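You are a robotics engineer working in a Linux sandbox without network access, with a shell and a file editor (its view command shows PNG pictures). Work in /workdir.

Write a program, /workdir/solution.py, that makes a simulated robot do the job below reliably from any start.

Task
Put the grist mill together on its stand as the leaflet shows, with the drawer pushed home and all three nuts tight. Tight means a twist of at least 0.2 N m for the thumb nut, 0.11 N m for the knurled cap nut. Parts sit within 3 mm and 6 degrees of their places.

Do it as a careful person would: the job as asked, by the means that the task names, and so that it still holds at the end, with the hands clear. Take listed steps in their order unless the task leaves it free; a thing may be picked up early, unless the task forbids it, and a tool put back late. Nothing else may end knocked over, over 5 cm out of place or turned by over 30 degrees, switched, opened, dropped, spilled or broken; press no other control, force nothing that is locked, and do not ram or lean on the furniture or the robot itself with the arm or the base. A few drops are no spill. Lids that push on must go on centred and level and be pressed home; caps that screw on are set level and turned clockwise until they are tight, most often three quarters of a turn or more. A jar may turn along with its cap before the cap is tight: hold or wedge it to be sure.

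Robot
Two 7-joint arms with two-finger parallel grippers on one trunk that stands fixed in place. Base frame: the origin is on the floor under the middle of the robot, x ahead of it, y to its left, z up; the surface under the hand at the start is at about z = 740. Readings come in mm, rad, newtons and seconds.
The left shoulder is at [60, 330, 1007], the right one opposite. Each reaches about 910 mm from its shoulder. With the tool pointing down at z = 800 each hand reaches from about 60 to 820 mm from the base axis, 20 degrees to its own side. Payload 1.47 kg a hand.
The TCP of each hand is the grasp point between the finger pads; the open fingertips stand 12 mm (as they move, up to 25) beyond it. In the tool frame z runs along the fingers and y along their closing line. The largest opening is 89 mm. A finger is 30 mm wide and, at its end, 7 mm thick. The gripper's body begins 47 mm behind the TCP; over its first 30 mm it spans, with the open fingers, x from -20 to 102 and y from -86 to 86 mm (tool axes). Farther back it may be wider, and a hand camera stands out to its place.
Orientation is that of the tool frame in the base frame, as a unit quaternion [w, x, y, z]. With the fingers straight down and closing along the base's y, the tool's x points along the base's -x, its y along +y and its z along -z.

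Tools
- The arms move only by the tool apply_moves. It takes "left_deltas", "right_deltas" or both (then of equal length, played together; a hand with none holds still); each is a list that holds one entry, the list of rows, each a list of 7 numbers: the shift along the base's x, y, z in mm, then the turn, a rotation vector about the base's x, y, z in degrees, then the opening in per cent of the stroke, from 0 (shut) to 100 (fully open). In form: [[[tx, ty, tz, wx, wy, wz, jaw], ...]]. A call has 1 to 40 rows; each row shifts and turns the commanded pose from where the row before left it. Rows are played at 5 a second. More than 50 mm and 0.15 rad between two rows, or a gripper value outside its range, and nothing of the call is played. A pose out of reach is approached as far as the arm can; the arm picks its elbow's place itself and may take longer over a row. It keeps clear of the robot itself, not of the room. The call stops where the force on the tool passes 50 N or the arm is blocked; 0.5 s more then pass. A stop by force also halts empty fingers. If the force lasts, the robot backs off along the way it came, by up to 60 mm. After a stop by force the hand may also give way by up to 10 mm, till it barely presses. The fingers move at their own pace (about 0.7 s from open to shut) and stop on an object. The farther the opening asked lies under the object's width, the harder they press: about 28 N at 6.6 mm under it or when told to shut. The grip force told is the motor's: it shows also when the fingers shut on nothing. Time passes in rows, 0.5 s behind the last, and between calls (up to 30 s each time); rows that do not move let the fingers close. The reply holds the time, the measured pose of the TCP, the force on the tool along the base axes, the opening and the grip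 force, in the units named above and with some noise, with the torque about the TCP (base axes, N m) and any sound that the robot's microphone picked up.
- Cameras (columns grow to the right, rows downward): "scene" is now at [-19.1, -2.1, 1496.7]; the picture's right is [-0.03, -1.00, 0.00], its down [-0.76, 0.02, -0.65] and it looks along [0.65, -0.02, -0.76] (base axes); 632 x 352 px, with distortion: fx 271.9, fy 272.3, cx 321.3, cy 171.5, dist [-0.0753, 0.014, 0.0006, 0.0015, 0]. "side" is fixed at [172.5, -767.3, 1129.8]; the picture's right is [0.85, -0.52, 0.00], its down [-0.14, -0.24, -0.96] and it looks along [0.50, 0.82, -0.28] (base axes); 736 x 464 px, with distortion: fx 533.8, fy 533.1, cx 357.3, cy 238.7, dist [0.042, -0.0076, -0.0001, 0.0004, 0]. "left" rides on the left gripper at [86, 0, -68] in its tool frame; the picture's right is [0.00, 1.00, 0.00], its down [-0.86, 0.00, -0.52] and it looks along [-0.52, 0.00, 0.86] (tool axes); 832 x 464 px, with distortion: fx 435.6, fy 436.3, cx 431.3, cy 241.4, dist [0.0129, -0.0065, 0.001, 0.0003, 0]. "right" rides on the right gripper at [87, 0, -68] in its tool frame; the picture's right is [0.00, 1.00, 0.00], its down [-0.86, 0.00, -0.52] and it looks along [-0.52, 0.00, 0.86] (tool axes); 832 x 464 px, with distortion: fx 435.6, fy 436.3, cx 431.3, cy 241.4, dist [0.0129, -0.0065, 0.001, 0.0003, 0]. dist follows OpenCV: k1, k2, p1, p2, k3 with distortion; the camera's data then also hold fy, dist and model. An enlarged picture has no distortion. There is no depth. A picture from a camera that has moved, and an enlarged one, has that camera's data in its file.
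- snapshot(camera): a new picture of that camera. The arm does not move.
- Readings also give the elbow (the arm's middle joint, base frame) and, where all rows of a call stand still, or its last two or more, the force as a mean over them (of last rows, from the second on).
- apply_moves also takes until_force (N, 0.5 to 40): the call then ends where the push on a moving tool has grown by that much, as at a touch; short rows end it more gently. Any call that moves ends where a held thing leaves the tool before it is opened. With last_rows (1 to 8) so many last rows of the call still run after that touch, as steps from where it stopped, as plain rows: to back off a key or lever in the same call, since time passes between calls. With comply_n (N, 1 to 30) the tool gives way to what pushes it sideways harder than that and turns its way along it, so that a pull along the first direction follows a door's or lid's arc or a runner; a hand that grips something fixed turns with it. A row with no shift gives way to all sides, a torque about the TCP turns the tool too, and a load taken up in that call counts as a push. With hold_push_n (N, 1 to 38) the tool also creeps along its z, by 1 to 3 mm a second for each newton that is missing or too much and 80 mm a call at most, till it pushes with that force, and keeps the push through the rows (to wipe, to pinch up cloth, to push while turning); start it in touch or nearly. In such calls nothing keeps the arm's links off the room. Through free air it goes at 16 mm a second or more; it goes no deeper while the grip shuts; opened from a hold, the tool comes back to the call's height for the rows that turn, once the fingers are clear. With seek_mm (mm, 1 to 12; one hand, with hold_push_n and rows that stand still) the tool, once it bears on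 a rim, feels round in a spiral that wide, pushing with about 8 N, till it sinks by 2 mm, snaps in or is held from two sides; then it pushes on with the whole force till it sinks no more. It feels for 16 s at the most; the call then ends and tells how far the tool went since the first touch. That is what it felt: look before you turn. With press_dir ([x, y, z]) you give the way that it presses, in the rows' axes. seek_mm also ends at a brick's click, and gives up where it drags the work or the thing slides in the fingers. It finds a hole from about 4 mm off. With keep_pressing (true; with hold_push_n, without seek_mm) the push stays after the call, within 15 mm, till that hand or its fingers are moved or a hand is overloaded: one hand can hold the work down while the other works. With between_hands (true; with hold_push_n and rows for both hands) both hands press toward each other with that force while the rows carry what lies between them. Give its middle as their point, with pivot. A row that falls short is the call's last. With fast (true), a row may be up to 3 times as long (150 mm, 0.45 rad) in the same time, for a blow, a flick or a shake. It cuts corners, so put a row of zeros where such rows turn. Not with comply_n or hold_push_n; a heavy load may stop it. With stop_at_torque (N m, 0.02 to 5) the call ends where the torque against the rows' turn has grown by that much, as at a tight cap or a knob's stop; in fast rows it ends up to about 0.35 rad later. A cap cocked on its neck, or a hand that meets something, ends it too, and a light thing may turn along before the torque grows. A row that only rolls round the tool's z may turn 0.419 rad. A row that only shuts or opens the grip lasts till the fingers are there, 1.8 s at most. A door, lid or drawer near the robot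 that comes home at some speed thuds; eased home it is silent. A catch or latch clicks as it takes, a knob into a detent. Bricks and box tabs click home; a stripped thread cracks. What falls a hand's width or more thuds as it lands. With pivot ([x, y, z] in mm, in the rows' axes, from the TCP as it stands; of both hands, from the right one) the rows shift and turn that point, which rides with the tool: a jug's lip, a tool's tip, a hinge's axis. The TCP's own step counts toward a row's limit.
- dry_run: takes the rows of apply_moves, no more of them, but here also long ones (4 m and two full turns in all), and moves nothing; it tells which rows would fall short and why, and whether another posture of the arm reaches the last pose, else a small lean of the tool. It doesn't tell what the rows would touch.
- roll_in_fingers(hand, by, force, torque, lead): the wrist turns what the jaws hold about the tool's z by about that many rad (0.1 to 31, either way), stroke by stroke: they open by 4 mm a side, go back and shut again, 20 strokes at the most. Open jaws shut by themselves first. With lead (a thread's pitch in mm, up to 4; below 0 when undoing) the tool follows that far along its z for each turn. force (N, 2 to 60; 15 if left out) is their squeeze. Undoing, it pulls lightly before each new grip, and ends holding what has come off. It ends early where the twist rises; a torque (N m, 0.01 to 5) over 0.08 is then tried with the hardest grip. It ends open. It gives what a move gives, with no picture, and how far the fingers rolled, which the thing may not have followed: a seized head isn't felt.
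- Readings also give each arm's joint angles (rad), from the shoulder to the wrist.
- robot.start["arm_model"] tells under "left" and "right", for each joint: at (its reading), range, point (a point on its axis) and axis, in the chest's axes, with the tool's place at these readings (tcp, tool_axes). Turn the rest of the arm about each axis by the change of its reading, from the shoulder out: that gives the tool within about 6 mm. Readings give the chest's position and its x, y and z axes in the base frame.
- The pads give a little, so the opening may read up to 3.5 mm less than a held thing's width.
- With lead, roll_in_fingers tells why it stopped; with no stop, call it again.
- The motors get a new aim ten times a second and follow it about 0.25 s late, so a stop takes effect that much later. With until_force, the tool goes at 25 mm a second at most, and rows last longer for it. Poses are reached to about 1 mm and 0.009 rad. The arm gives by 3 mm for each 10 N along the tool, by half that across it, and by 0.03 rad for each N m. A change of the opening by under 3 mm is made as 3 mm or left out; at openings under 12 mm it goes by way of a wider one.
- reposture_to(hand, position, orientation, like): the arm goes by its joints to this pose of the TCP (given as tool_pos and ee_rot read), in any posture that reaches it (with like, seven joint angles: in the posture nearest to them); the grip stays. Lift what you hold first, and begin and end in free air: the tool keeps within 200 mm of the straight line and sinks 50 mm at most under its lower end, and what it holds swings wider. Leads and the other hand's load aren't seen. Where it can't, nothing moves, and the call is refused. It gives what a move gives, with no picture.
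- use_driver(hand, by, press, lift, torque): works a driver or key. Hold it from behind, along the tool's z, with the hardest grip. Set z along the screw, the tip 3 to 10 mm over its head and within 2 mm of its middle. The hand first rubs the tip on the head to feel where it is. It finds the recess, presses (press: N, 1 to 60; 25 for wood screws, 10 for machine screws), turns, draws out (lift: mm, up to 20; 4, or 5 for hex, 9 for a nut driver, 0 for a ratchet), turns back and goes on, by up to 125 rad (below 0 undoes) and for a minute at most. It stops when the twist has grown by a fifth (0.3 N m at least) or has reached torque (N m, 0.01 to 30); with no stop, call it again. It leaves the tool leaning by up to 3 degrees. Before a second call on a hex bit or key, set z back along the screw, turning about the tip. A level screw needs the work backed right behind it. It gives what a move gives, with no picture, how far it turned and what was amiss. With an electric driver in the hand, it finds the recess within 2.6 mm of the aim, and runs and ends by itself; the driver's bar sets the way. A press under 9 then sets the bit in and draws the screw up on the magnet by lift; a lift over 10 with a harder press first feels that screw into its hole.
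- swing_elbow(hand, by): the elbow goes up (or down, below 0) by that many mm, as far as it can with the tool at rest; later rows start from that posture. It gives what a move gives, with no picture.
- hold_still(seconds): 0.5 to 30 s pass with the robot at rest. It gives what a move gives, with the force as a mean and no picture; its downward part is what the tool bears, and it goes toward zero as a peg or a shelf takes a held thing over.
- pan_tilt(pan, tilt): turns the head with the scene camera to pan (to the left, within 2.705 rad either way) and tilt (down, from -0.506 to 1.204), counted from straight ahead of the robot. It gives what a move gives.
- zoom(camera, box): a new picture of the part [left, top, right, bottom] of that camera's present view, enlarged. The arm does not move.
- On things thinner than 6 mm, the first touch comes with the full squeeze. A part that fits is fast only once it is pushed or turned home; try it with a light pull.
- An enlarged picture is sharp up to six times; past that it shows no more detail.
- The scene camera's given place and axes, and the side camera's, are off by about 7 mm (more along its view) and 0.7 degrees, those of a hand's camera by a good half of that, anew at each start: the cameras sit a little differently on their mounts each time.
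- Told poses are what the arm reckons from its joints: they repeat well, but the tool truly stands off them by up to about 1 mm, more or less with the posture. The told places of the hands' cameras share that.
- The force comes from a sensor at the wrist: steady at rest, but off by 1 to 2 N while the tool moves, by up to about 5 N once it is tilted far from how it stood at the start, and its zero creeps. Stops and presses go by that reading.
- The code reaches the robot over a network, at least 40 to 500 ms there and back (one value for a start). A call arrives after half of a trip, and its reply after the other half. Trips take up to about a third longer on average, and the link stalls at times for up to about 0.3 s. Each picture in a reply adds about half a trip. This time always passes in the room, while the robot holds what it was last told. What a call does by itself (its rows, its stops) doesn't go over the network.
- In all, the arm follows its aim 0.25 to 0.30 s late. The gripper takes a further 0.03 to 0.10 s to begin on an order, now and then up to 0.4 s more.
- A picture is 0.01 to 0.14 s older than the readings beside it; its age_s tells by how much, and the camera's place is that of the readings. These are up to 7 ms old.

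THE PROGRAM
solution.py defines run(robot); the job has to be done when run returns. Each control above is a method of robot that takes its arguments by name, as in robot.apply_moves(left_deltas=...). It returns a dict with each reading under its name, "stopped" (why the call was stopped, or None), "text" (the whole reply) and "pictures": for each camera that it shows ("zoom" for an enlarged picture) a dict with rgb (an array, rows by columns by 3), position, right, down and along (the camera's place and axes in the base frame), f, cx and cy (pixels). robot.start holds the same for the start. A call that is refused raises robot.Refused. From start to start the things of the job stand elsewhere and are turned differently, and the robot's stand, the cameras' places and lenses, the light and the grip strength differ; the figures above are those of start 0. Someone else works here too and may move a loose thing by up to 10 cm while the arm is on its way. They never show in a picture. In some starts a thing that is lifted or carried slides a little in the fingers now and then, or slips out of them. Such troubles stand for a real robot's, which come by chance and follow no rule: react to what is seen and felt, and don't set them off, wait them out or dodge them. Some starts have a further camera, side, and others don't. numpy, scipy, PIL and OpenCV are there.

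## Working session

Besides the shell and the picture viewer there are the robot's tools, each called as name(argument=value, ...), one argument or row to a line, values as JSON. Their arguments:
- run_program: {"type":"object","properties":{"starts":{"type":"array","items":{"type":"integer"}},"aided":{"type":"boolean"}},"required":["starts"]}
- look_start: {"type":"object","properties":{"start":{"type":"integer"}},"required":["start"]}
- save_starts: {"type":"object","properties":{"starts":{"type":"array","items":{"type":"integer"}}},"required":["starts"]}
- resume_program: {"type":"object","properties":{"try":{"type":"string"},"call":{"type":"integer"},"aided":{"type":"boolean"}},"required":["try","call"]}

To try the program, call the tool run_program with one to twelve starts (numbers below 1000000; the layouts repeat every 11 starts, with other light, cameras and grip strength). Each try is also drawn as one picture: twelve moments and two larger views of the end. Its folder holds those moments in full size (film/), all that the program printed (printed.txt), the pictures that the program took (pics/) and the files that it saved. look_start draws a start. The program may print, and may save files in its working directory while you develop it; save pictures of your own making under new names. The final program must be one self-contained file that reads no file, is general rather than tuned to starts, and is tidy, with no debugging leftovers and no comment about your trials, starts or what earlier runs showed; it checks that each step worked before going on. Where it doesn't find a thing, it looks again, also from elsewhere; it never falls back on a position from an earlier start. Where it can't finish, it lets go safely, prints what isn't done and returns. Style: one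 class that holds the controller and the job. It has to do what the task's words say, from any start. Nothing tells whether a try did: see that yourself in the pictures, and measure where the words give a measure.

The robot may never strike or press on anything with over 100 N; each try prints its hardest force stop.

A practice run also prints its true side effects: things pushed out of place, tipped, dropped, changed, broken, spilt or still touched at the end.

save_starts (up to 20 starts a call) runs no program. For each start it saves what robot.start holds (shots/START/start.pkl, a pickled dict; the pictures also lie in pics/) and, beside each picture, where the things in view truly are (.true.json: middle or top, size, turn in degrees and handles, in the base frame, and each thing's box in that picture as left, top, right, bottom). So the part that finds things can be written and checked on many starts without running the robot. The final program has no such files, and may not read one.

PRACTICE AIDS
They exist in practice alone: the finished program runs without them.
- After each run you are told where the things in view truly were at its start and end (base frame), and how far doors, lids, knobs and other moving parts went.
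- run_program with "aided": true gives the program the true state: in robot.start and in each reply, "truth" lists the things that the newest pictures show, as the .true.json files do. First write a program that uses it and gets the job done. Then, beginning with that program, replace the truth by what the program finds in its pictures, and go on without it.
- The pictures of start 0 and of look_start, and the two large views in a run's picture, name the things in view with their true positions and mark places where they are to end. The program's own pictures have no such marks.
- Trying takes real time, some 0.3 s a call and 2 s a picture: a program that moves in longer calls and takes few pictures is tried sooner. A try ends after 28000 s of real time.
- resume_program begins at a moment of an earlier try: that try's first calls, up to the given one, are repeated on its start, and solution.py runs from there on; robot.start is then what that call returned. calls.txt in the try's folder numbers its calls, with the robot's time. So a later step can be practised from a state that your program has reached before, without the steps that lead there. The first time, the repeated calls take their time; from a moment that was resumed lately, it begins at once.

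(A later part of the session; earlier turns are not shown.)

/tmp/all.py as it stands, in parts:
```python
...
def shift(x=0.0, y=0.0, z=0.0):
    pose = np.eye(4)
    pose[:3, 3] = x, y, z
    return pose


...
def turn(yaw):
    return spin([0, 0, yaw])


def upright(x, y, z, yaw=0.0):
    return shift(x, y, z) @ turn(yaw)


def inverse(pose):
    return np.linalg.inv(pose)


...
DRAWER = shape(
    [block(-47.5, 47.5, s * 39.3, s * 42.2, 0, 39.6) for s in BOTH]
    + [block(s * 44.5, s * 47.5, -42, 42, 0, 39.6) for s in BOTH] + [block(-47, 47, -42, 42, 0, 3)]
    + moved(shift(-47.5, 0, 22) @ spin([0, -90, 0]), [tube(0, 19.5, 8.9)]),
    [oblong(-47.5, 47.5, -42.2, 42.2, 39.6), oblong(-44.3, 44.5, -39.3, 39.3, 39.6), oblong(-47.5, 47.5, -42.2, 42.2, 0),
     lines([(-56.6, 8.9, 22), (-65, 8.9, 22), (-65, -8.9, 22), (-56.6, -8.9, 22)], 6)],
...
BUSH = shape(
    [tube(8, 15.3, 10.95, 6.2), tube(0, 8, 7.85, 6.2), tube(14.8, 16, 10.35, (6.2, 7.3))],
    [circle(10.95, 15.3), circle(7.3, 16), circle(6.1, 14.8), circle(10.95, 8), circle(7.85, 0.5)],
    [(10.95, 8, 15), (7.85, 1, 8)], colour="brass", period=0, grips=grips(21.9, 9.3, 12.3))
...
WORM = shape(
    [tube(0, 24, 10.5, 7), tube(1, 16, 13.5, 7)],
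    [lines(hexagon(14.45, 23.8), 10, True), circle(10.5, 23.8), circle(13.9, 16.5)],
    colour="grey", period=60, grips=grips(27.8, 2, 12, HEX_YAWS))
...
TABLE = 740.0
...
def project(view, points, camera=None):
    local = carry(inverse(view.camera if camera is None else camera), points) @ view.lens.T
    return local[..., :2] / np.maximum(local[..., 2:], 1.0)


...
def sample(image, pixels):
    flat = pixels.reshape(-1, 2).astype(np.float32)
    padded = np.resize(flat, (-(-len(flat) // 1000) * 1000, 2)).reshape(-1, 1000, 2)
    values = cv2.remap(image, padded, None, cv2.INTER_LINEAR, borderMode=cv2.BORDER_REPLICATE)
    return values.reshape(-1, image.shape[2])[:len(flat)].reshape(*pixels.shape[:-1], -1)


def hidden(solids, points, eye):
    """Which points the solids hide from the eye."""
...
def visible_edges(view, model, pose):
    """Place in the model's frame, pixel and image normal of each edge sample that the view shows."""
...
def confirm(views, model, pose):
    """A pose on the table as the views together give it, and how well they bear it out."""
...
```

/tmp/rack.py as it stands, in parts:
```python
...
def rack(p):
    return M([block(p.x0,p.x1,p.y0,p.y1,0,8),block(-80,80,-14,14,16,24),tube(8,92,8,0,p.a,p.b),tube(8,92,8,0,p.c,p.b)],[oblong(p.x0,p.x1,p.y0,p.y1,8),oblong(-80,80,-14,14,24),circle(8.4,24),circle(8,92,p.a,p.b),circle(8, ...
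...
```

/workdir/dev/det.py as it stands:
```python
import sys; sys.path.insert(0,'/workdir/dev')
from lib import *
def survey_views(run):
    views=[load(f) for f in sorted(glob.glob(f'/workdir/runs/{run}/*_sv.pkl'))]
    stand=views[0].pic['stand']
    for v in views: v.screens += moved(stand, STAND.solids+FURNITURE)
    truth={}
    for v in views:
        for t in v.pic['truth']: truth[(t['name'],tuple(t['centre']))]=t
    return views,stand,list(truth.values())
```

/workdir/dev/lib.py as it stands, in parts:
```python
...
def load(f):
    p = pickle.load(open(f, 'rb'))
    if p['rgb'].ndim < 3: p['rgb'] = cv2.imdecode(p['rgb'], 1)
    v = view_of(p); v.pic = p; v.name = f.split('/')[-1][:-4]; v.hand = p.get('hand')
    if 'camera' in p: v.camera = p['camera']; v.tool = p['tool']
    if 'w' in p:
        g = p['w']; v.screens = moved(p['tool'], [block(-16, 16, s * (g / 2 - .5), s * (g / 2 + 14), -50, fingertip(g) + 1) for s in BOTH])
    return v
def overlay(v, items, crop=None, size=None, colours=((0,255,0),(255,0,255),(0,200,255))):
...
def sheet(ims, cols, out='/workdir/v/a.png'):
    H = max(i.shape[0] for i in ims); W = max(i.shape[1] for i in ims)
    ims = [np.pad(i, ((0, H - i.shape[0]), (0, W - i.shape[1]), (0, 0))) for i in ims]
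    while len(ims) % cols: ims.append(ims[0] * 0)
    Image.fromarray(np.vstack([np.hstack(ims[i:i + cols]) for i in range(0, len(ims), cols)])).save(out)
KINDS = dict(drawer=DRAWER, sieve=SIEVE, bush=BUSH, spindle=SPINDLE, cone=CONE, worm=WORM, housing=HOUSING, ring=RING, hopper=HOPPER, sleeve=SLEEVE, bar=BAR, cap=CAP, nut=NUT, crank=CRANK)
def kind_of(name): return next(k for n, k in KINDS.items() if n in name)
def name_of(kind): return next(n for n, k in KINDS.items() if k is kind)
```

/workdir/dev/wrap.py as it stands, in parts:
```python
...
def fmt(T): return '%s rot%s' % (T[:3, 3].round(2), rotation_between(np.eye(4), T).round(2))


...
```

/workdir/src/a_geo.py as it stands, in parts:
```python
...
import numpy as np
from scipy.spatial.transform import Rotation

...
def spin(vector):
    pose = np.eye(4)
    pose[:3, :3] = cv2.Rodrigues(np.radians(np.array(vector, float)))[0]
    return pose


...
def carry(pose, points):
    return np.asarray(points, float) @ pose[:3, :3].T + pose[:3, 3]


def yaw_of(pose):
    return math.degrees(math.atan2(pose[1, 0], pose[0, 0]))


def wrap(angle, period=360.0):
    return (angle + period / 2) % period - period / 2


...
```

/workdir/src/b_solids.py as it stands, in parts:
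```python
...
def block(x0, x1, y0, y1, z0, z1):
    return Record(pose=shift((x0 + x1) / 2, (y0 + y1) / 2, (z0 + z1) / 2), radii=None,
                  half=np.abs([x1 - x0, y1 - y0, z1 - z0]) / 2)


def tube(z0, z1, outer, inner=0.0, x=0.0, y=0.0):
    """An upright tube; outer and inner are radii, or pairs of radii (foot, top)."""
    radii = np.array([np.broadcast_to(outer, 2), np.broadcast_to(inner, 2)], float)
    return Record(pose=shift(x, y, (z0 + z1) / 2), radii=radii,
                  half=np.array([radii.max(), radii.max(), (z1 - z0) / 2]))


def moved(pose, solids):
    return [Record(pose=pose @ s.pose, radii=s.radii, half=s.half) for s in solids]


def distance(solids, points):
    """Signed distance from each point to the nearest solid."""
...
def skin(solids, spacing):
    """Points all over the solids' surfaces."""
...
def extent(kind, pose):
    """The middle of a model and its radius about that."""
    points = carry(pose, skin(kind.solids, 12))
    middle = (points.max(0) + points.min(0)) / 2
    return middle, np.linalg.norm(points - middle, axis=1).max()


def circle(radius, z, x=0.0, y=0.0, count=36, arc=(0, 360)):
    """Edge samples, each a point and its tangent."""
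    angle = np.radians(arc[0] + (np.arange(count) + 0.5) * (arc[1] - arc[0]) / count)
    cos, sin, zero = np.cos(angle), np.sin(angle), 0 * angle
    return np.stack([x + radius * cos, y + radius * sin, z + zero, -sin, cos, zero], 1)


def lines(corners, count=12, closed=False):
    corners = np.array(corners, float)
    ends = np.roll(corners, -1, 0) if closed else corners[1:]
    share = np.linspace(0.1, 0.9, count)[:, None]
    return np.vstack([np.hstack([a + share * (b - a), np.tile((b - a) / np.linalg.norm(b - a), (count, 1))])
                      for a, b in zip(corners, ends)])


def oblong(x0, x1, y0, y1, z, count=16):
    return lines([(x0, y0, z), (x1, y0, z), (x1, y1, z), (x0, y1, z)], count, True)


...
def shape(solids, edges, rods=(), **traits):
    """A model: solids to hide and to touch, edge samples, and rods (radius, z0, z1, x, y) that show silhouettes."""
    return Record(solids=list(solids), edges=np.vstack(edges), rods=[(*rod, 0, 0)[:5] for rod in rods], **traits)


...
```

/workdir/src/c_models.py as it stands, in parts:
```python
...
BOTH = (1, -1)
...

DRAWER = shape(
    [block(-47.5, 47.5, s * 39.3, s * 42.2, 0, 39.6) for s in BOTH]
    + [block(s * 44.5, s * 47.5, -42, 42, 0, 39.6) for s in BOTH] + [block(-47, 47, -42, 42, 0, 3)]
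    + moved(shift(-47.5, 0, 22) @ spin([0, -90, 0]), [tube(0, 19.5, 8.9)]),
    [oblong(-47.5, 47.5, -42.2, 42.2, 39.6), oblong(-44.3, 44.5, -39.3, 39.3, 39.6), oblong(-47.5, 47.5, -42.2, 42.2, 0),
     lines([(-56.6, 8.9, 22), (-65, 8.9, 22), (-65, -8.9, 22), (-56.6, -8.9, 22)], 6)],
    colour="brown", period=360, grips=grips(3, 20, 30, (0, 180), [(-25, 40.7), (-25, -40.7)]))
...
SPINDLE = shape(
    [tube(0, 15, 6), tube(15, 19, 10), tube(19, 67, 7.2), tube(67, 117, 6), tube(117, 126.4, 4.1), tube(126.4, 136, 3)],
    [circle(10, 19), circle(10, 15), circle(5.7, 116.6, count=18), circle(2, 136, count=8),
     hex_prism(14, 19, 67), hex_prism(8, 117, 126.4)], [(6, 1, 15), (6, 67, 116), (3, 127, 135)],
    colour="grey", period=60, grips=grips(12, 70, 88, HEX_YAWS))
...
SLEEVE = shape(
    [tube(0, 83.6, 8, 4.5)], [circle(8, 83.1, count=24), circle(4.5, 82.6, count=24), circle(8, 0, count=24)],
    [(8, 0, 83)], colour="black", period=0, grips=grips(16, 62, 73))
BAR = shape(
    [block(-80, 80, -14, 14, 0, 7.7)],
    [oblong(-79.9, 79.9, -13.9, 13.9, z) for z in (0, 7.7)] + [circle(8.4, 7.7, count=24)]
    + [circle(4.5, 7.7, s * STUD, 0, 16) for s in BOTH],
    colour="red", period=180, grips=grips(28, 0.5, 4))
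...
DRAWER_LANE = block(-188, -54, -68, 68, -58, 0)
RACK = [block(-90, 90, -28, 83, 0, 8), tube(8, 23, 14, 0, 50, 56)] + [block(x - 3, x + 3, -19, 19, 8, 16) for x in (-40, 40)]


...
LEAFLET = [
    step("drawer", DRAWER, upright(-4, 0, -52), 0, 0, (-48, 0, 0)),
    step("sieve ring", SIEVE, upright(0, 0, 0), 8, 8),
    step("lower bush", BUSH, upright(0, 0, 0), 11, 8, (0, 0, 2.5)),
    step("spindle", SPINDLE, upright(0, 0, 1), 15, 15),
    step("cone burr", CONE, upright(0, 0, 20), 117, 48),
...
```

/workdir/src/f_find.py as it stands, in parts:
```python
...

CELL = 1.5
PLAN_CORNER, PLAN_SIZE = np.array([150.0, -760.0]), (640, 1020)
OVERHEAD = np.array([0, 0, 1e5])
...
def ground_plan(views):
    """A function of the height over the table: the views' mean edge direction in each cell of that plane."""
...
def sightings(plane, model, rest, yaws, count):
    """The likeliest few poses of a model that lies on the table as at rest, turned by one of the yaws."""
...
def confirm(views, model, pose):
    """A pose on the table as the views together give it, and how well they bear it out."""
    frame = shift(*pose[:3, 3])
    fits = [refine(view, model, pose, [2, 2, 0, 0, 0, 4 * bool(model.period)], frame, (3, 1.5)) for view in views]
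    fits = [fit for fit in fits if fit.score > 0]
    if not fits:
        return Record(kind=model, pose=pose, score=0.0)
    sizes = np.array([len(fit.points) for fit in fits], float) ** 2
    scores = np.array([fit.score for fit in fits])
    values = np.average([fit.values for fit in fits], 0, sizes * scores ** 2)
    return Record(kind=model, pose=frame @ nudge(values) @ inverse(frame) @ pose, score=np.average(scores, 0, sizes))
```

```bash
cd /workdir; cat > /tmp/s6.py <<'E'
import sys; sys.path.insert(0,'/workdir/dev')
from det import *
ims=[]
for s in (11,14,18,15):
    views,stand,truth=survey_views(f'016_start{s}')
    t=next(t for t in truth if 'drawer' in t['name'])
    pose=upright(*t['centre'][:2],TABLE,t['yaw']+90)@shift(9.75)
    r=confirm(views,DRAWER,pose); print(s,r.score,fmt(inverse(pose)@r.pose), confirm(views,DRAWER,r.pose@turn(180)).score)
    vs=sorted(views,key=lambda v:-len(visible_edges(v,DRAWER,r.pose)[0]))[:3]
    ims+=[overlay(v,[(DRAWER,r.pose)],crop=400) for v in vs]
sheet(ims,3)
E
python3 /tmp/s6.py
```

```text
11 0.58946920671014 [-0.46  0.03 -0.  ] rot[-0.    0.    0.37] 0.5582902646120605
14 0.7485033448733739 [ 0.38 -0.21 -0.  ] rot[ 0.   -0.    0.22] 0.732653395404339
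18 0.5160468056740849 [ 0.62 -0.32 -0.  ] rot[ 0.   -0.   -0.47] 0.49369635018893576
15 0.6168636537072738 [ 0.73  0.4  -0.  ] rot[ 0.    0.   -0.02] 0.587233651242254
```

View /workdir/v/a.png

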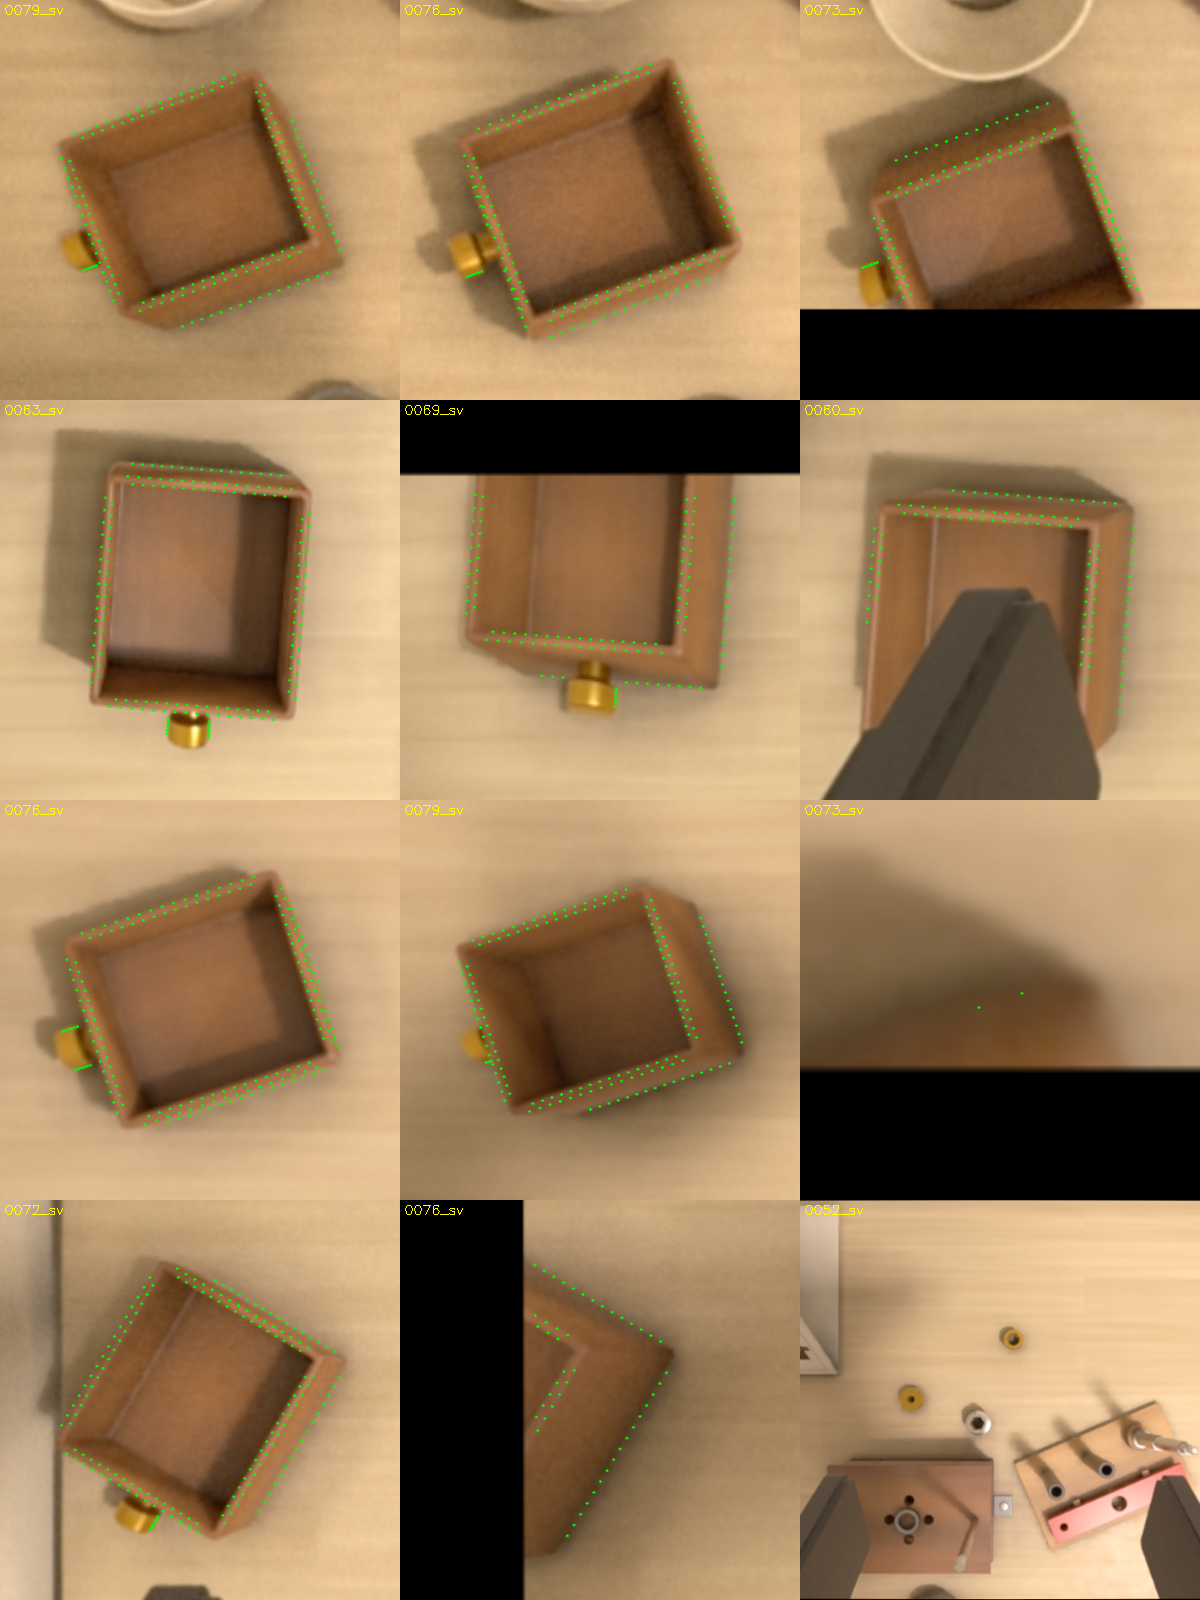

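```bash
cd /workdir; python3 - <<'E'
p='/workdir/src/b_solids.py'; s=open(p).read()
s=s.replace('''def oblong(''','''def placed(pose, samples):
    return np.hstack([carry(pose, samples[:, :3]), samples[:, 3:] @ pose[:3, :3].T])


def oblong(''')
open(p,'w').write(s)
p='/workdir/src/c_models.py'; s=open(p).read()
s=s.replace('''DRAWER = shape(''','''KNOB = shift(-47.5, 0, 22) @ spin([0, -90, 0])
DRAWER = shape(''')
s=s.replace('''moved(shift(-47.5, 0, 22) @ spin([0, -90, 0]), [tube(0, 19.5, 8.9)]),''','''moved(KNOB, [tube(0, 9, 5), tube(9, 19, 8.7)]),''')
s=s.replace('''     lines([(-56.6, 8.9, 22), (-65, 8.9, 22), (-65, -8.9, 22), (-56.6, -8.9, 22)], 6)],''','''     placed(KNOB, np.vstack([circle(8.3, 19.3, count=48), circle(8.9, 9)] + [lines([(0, s * 8.9, 9), (0, s * 8.9, 18)]) for s in BOTH]))],''')
s=s.replace('''RACK = [block(-90, 90, -28, 83, 0, 8), tube(8, 23, 14, 0, 50, 56)] + [block(x - 3, x + 3, -19, 19, 8, 16) for x in (-40, 40)]
''','''
# The rack that the long parts come on, and their places on it.
RACK_SLOTS = [(BAR, upright(0, 0, 16)), (SLEEVE, upright(-60, 56, 8)), (SLEEVE, upright(-10, 56, 8)),
              (SPINDLE, upright(50, 56, 8, 90))]
RACK = shape(
    [block(-90, 90, -28, 82.6, 0, 8), tube(8, 23, 14, 0, 50, 56)] + [block(x - 3, x + 3, -19, 19, 8, 16) for x in (-40, 40)],
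    [oblong(-90, 90, -28, 82.6, 8, 48)] + [placed(slot, kind.edges) for kind, slot in RACK_SLOTS[:3]], period=360)
''')
open(p,'w').write(s)
p='/workdir/src/f_find.py'; s=open(p).read()
s=s.replace("frame, (3, 1.5))","frame, (3.5, 2, 1.5))")
s+='''

def overlap(a, b):
    (middle, radius), (other, more) = extent(a.kind, a.pose), extent(b.kind, b.pose)
    if np.linalg.norm(middle - other) > radius + more:
        return False
    return min(distance(moved(p.pose, p.kind.solids), carry(q.pose, skin(q.kind.solids, 4))).min()
               for p, q in ((a, b), (b, a))) < -1 or np.hypot(*(middle - other)[:2]) < 12


def likeliest(candidates, wanted):
    """The candidates that together explain the most, with no more of a kind than are wanted and no two in one place."""
    candidates = [one for one in candidates if one.score > SEEN]
    if not candidates:
        return []
    rules = [([one.kind is kind for one in candidates], sum(kind is other for other in wanted)) for kind in wanted]
    rules += [([one is a or one is b for one in candidates], 1)
              for a, b in itertools.combinations(candidates, 2) if overlap(a, b)]
    rows, limits = zip(*rules)
    chosen = milp([SEEN - one.score for one in candidates], integrality=1, bounds=(0, 1),
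                  constraints=(np.array(rows, float), 0, limits)).x
    return [one for one, share in zip(candidates, chosen) if share > 0.5]


def find_rack(views):
    poses = sightings(ground_plan(views), RACK, np.eye(4), range(0, 360, 3), 4)
    return max((confirm(views, RACK, pose) for pose in poses), key=lambda found: found.score)


def find_parts(views, rack, wanted):
    plane, candidates = ground_plan(views), []
    for kind in {id(kind): kind for kind in wanted}.values():
        yaws = range(0, kind.period, 4) if kind.period > 60 else [0]
        poses = sightings(plane, kind, np.eye(4), yaws, 6) + [rack @ slot for other, slot in RACK_SLOTS if other is kind]
        candidates += [confirm(views, kind, pose) for pose in poses]
    return likeliest(candidates, wanted), candidates
'''
s=s.replace("CELL = 1.5\n","SEEN = 0.35\nCELL = 1.5\n")
open(p,'w').write(s)
p='/workdir/src/a_geo.py'; s=open(p).read()
s=s.replace("from scipy.spatial","from scipy.optimize import milp\nfrom scipy.spatial")
open(p,'w').write(s)
E
cat > /tmp/s7.py <<'E'
import sys; sys.path.insert(0,'/workdir/dev')
from det import *
for s in sys.argv[1:]:
    views,stand,truth=survey_views(f'016_start{s}')
    t=time.time(); rack=find_rack(views)
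    found,cands=find_parts(views,rack.pose,[st.kind for st in LEAFLET])
    out=[]
    for r in found:
        m=carry(r.pose,extent(r.kind,np.eye(4))[0]); d=[np.linalg.norm(np.array(t['centre'])-m) if kind_of(t['name']) is r.kind else 999 for t in truth]
        rival=max([c.score for c in cands if c is not r and overlap(c,r) and not (c.kind is r.kind and np.abs(c.pose-r.pose)[:2,3].max()<3 and abs(wrap(yaw_of(c.pose)-yaw_of(r.pose),r.kind.period or 1))<10)]+[0])
        out.append('%s %.2f/%.2f%s'%(name_of(r.kind),r.score,rival,'' if min(d)<3 else ' OFF%.0f'%min(d)))
    print(s,len(found),'rack %.2f'%rack.score,' '.join(out),'%.0fs'%(time.time()-t),flush=True)
    pickle.dump((stand,rack.pose,[(name_of(r.kind),r.pose) for r in found]),open(f'/workdir/dev/layout{int(s)%11}.pk','wb'))
E
(python3 /tmp/s7.py 11 12 13 14 15 &  python3 /tmp/s7.py 16 17 18 19 21; wait)
```

```text
11 17 rack 0.65 drawer 0.61/0.44 sieve 0.61/0.36 bush 0.67/0.66 bush 0.73/0.65 spindle 0.61/0.00 cone 0.67/0.47 worm 0.56/0.47 housing 0.65/0.41 ring 0.66/0.59 hopper 0.59/0.34 sleeve 0.78/0.00 sleeve 0.79/0.64 bar 0.72/0.40 nut 0.63/0.38 nut 0.64/0.37 crank 0.62/0.60 cap 0.67/0.36 OFF999 14s
16 17 rack 0.67 drawer 0.62/0.39 sieve 0.57/0.15 bush 0.63/0.61 bush 0.61/0.57 spindle 0.66/0.00 cone 0.62/0.40 worm 0.55/0.38 housing 0.69/0.48 ring 0.68/0.58 hopper 0.59/0.28 sleeve 0.79/0.25 OFF8 sleeve 0.85/0.25 OFF8 bar 0.71/0.44 nut 0.66/0.38 nut 0.57/0.37 crank 0.66/0.66 cap 0.65/0.36 OFF999 14s
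17 17 rack 0.62 drawer 0.68/0.36 sieve 0.69/0.00 bush 0.63/0.65 bush 0.63/0.63 spindle 0.52/0.00 cone 0.59/0.37 worm 0.51/0.38 housing 0.78/0.55 ring 0.74/0.61 hopper 0.66/0.30 sleeve 0.67/0.00 OFF8 sleeve 0.60/0.00 bar 0.71/0.42 nut 0.65/0.37 nut 0.63/0.34 crank 0.67/0.70 cap 0.66/0.35 OFF999 15s
12 17 rack 0.62 drawer 0.63/0.57 sieve 0.63/0.20 bush 0.68/0.57 bush 0.67/0.61 spindle 0.63/0.00 cone 0.66/0.42 worm 0.60/0.54 housing 0.76/0.49 ring 0.71/0.63 hopper 0.68/0.31 sleeve 0.84/0.21 OFF8 sleeve 0.73/0.33 bar 0.71/0.38 nut 0.67/0.33 nut 0.66/0.41 crank 0.70/0.37 cap 0.68/0.32 16s
18 17 rack 0.60 drawer 0.48/0.33 sieve 0.59/0.00 bush 0.64/0.63 bush 0.61/0.61 spindle 0.64/0.00 cone 0.55/0.38 worm 0.54/0.41 housing 0.71/0.38 ring 0.65/0.55 hopper 0.52/0.28 sleeve 0.62/0.33 OFF8 sleeve 0.64/0.33 OFF8 bar 0.69/0.45 nut 0.61/0.32 nut 0.60/0.33 crank 0.61/0.53 cap 0.62/0.33 OFF999 15s
13 17 rack 0.65 drawer 0.61/0.36 sieve 0.60/0.00 bush 0.67/0.69 bush 0.65/0.58 spindle 0.58/0.00 cone 0.63/0.44 worm 0.61/0.53 housing 0.65/0.42 ring 0.62/0.58 hopper 0.55/0.27 sleeve 0.82/0.26 OFF8 sleeve 0.68/0.26 OFF8 bar 0.72/0.45 nut 0.60/0.36 nut 0.66/0.36 crank 0.61/0.51 cap 0.58/0.34 OFF999 15s
19 16 rack 0.58 drawer 0.44/0.29 sieve 0.53/0.00 bush 0.62/0.61 bush 0.65/0.53 OFF250 spindle 0.58/0.00 cone 0.59/0.43 housing 0.67/0.40 ring 0.63/0.54 hopper 0.53/0.33 sleeve 0.68/0.36 OFF8 sleeve 0.65/0.00 bar 0.64/0.41 nut 0.59/0.37 nut 0.56/0.39 crank 0.57/0.00 cap 0.64/0.32 OFF999 14s
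14 17 rack 0.64 drawer 0.66/0.44 sieve 0.64/0.00 bush 0.70/0.66 bush 0.69/0.65 spindle 0.58/0.00 cone 0.57/0.39 worm 0.58/0.39 housing 0.72/0.52 ring 0.68/0.64 hopper 0.66/0.30 sleeve 0.74/0.00 OFF8 sleeve 0.68/0.00 bar 0.67/0.39 nut 0.73/0.39 nut 0.64/0.36 crank 0.64/0.65 cap 0.67/0.41 OFF999 15s
21 17 rack 0.62 drawer 0.44/0.27 sieve 0.57/0.00 bush 0.63/0.62 bush 0.62/0.56 spindle 0.56/0.00 cone 0.55/0.31 worm 0.62/0.49 housing 0.75/0.44 ring 0.62/0.54 hopper 0.53/0.33 sleeve 0.63/0.00 sleeve 0.74/0.00 bar 0.69/0.40 nut 0.69/0.35 nut 0.65/0.35 crank 0.53/0.41 cap 0.66/0.37 OFF999 15s
15 17 rack 0.59 drawer 0.48/0.40 OFF4 sieve 0.60/0.63 bush 0.68/0.66 bush 0.67/0.68 spindle 0.56/0.00 cone 0.54/0.49 worm 0.52/0.43 housing 0.67/0.40 ring 0.64/0.58 hopper 0.63/0.36 sleeve 0.60/0.26 OFF8 sleeve 0.68/0.00 bar 0.66/0.41 nut 0.60/0.34 nut 0.57/0.33 crank 0.61/0.30 cap 0.60/0.22 OFF999 14s
```

```bash
cd /workdir; cat > /tmp/s8.py <<'E'
import sys; sys.path.insert(0,'/workdir/dev')
from det import *
views,stand,truth=survey_views('016_start19')
ims=[]
for k,x,y in ((BUSH,795,-131),(BUSH,504,-105),(WORM,363,-311),(BUSH,363,-311)):
    r=confirm(views,k,upright(x+.5,y+.5,TABLE)); print(name_of(k),r.score,fmt(r.pose))
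    vs=sorted(views,key=lambda v:-len(visible_edges(v,k,r.pose)[0]))[:4]
    ims+=[overlay(v,[(k,r.pose)],crop=250) for v in vs]
sheet(ims,4)
pl=ground_plan(views)
for k in (BUSH,WORM): print([(p[:2,3].round(0),round(confirm(views,k,p).score,2)) for p in sightings(pl,k,np.eye(4),[0],10)])
E
python3 /tmp/s8.py
```

```text
bush 0.6208373356168655 [ 795.12 -131.15  740.  ] rot[ 0. -0.  0.]
bush 0.5711150150248694 [ 504.86 -105.59  740.  ] rot[ 0. -0.  0.]
worm 0.42694720002224823 [ 363.04 -310.63  740.  ] rot[ 0.   -0.    4.78]
bush 0.6568219021325501 [ 361.35 -310.57  740.  ] rot[0. 0. 0.]
[(array([ 795., -132.]), np.float64(0.62)), (array([ 504., -106.]), np.float64(0.57)), (array([ 362., -312.]), np.float64(0.65)), (array([ 844., -295.]), np.float64(0.43)), (array([512., -43.]), np.float64(0.25)), (array([ 686., -150.]), np.float64(0.24)), (array([754., -84.]), np.float64(0.29)), (array([ 645., -316.]), np.float64(0.29)), (array([ 386., -204.]), np.float64(0.34)), (array([440., 254.]), np.float64(0.38))]
[(array([ 363., -312.]), np.float64(0.4)), (array([ 843., -294.]), np.float64(0.38)), (array([ 794., -130.]), np.float64(0.29)), (array([ 642., -314.]), np.float64(0.41)), (array([ 504., -108.]), np.float64(0.33)), (array([ 686., -150.]), np.float64(0.3)), (array([510., -42.]), np.float64(0.26)), (array([440., 257.]), np.float64(0.29)), (array([ 646., -246.]), np.float64(0.21)), (array([ 645., -385.]), np.float64(0.22))]
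```

View /workdir/v/a.png

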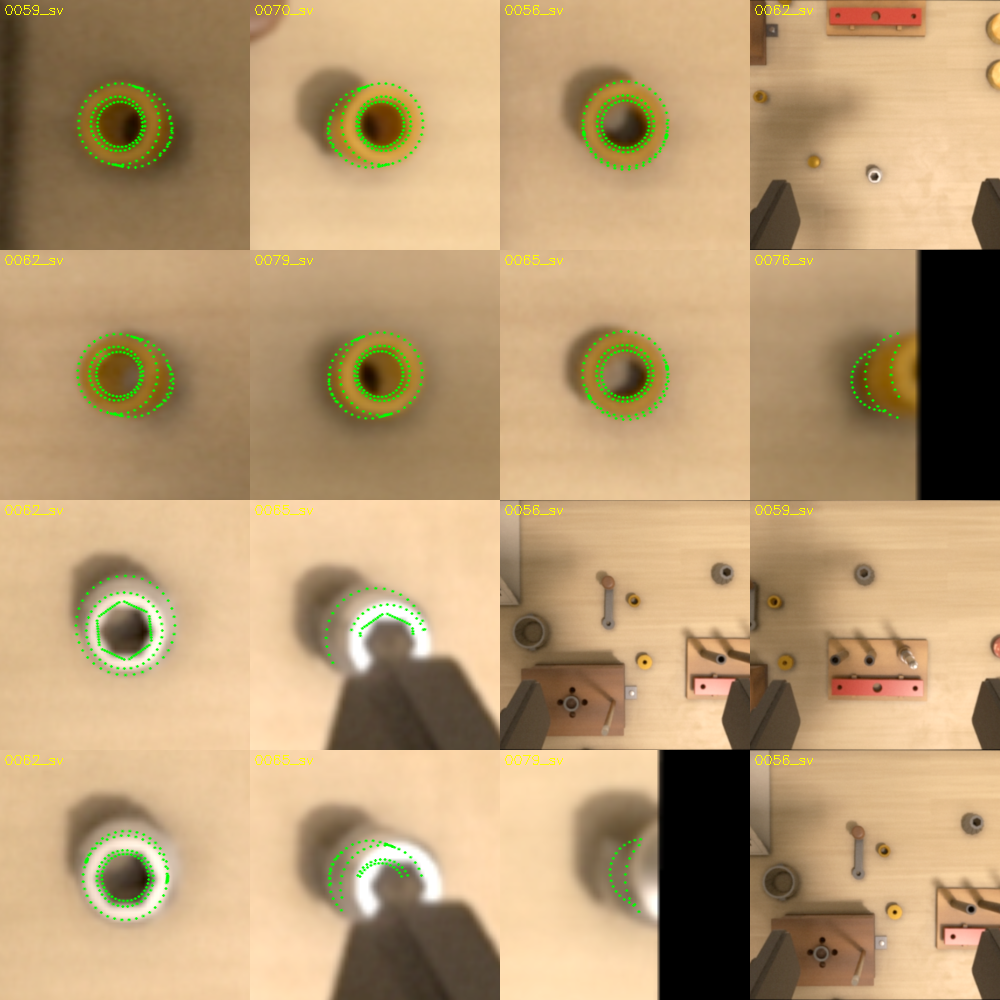

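```bash
cd /workdir; cat > /tmp/s9.py <<'E'
import sys; sys.path.insert(0,'/workdir/dev')
from det import *
import collections
D=collections.defaultdict(list); T=[]
for s in (11,12,13,14,15,16,17,18,21):
    views,stand,truth=survey_views(f'016_start{s}')
    _,rack,parts=pickle.load(open(f'/workdir/dev/layout{s%11}.pk','rb'))
    for v in views:
        ch=v.image[...,:1]-v.image[...,1:]; ref=np.median(ch[::8,::8].reshape(-1,2),0); T.append(ref)
        for n,p in parts:
            k=KINDS[n]; pts=carry(p,skin(k.solids,3)); pts=pts[np.abs(distance(moved(p,k.solids),pts))<0.2]
            px=project(v,pts); ok=((px>8)&(px<[824,456])).all(1)
            if ok.mean()<.9: continue
            ok[ok]=~hidden(moved(p,k.solids)+v.screens,pts[ok],v.camera[:3,3])
            if ok.sum()<30: continue
            c=sample(ch,px[ok])-ref
            D[n].append(np.r_[np.median(c,0),np.percentile(c[:,1],[25,75])])
print('table',np.percentile(T,[0,50,100],0).T)
for n,d in D.items(): print('%-8s'%n,len(d),*np.percentile(d,[0,10,50,90,100],0).T[:2])
E
python3 /tmp/s9.py
```

```text
table [[0.17 0.2  0.28]
 [0.43 0.52 0.64]]
bush     56 [-0.07  0.08  0.1   0.12  0.13] [-0.21  0.28  0.36  0.43  0.46]
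spindle  18 [-0.04 -0.04  0.02  0.04  0.05] [-0.18 -0.14 -0.    0.01  0.02]
housing  30 [0.26 0.42 0.47 0.6  0.7 ] [0.14 0.35 0.41 0.52 0.67]
sleeve   44 [0.05 0.07 0.08 0.11 0.13] [0.06 0.08 0.14 0.19 0.22]
bar      20 [0.25 0.32 0.52 0.66 0.79] [0.08 0.14 0.4  0.57 0.71]
nut      66 [-0.07  0.08  0.11  0.13  0.14] [-0.21  0.28  0.38  0.47  0.6 ]
cone     27 [-0.04 -0.03 -0.02 -0.01 -0.01] [-0.11 -0.11 -0.08 -0.06 -0.06]
worm     33 [-0.06 -0.06 -0.04 -0.04 -0.02] [-0.2  -0.17 -0.15 -0.13 -0.1 ]
cap      27 [0.06 0.08 0.1  0.12 0.15] [0.16 0.25 0.35 0.44 0.52]
ring     29 [-0.06 -0.04 -0.03 -0.02 -0.02] [-0.21 -0.14 -0.1  -0.08 -0.04]
crank    30 [-0.06 -0.04 -0.02 -0.01 -0.  ] [-0.21 -0.15 -0.1  -0.06  0.  ]
sieve    30 [-0.09 -0.03 -0.01  0.    0.01] [-0.26 -0.13 -0.07 -0.01  0.02]
hopper   15 [-0.02 -0.02 -0.01  0.    0.  ] [-0.06 -0.05 -0.04 -0.    0.02]
drawer   17 [0.13 0.15 0.17 0.19 0.2 ] [0.15 0.2  0.25 0.28 0.3 ]
```

```bash
cd /workdir; grep -n "" runs/013_start0/printed.txt | sed -n 1,400p | grep -n -i -B22 -A6 "pushed to" | cut -d: -f3- | cut -c1-230 | head -50; grep -A3 "gripped" runs/013_start0/printed.txt | grep -E "apply" | grep -o " w[0-9.]*" | tr '\n' ' '; grep -E "seen|gripped|load still|stand 0|after" runs/013_start0/printed.txt | cut -c1-150 | tail -32
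```

```text
 w26.9    seen 0.77 [ 0.38  0.12 -0.  ] rot[-0.  0.  0.]
   gripped 0.88 [-0.45  0.14 -0.  ] rot[-0.  0.  0.] in hand [ 0.15  0.1  -0.01]
   load still 0.84 [ 0.02 -0.02  0.09  0.08  0.18 -0.  ] slid 0.84 [-0.15 -0.01  0.33  0.06  0.64 -0.  ]
   stand 0.57 [-0.06 -0.15 -0.   -0.   -0.    0.02] 22
```

```bash
cd /workdir; grep -E "roll_|TEXT|AT " runs/015_start0/printed.txt | cut -c1-330 | head -40
```

```text
#444 t1210 roll_ r {'by': 14, 'force': 15, 'torque': 0.33, 'lead': 1.25} -> [628.2 -95.5 928.3] w40.6 F[0.4, -1.1, 0.5] M[0.15, 0.06, 0.0] j7 0.80 
     TEXT ['fingers rolled: 13.998', 'strokes: 6']
   AT [-0.83  0.38  2.09] rot[  1.45   0.48 157.85]
#448 t1253 roll_ r {'by': 14, 'force': 15, 'torque': 0.33, 'lead': 1.25} -> [628.7 -95.7 926.2] w41.3 F[0.1, -0.8, 0.5] M[0.1, 0.02, 0.0] j7 2.12 the twist at the wrist rose to the torque asked for
     TEXT ['fingers rolled: 7.819', 'strokes: 5']
   AT [ 0.24  0.21 -0.01] rot[-0.12  0.   77.82]
#455 t1309 roll_ r {'by': 14, 'force': 15, 'torque': 0.33, 'lead': 1.25} -> [628.9  37.3 925.2] w38.7 F[0.0, -1.0, 0.9] M[0.12, 0.0, 0.01] j7 -0.58 the twist at the wrist rose to the torque asked for
     TEXT ['fingers rolled: 4.067', 'strokes: 5']
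   AT [ 0.43  1.2  -1.01] rot[   0.     -0.13 -106.83]
   AT [ 0.07 -0.06 -0.76] rot[0.15 0.2  0.04]
   AT [0.77 0.27 6.46] rot[ 0.11 -0.07 -0.12]
#512 t1470 roll_ r {'by': 14, 'force': 15, 'torque': 0.2, 'lead': 1.0} -> [627.2 -30.5 957.1] w32.6 F[-0.3, -0.6, 1.0] M[0.07, -0.02, 0.0] j7 0.90 
     TEXT ['fingers rolled: 13.998', 'strokes: 6']
   AT [-0.91  0.59  4.26] rot[-0.83  0.13 97.83]
#516 t1524 roll_ r {'by': 14, 'force': 15, 'torque': 0.2, 'lead': 1.0} -> [627.6 -30.1 954.3] w32.6 F[-0.6, -0.7, 1.2] M[0.07, -0.06, 0.01] j7 2.25 
     TEXT ['fingers rolled: 13.998', 'strokes: 6']
   AT [-0.19  0.66  1.46] rot[-0.66 -0.44 15.6 ]
#520 t1591 roll_ r {'by': 14, 'force': 15, 'torque': 0.2, 'lead': 1.0} -> [628.5 -29.7 951.6] w33.3 F[-0.4, -0.5, 1.1] M[0.04, -0.03, 0.0] j7 1.35 
     TEXT ['fingers rolled: 10.961', 'strokes: 7']
   AT [-0.18  0.22 -1.23] rot[ 0.45  0.74 69.41]
#524 t1621 roll_ r {'by': 14, 'force': 15, 'torque': 0.2, 'lead': 1.0} -> [627.1 -30.1 949.9] w32.0 F[0.0, -0.6, 1.1] M[0.05, 0.01, 0.01] j7 0.62 the twist at the wrist rose to the torque asked for
     TEXT ['fingers rolled: 1.623', 'strokes: 4']
   AT [-0.92  1.1  -2.94] rot[  0.2    0.1  113.56]
#533 t1653 roll_ r {'by': 3.141592653589793, 'force': 15} -> [627.8 -30.3 949.7] w32.0 F[-0.2, -0.8, 1.2] M[0.09, -0.03, 0.01] j7 0.62 
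     TEXT ['fingers rolled: 3.142', 'strokes: 3']
```

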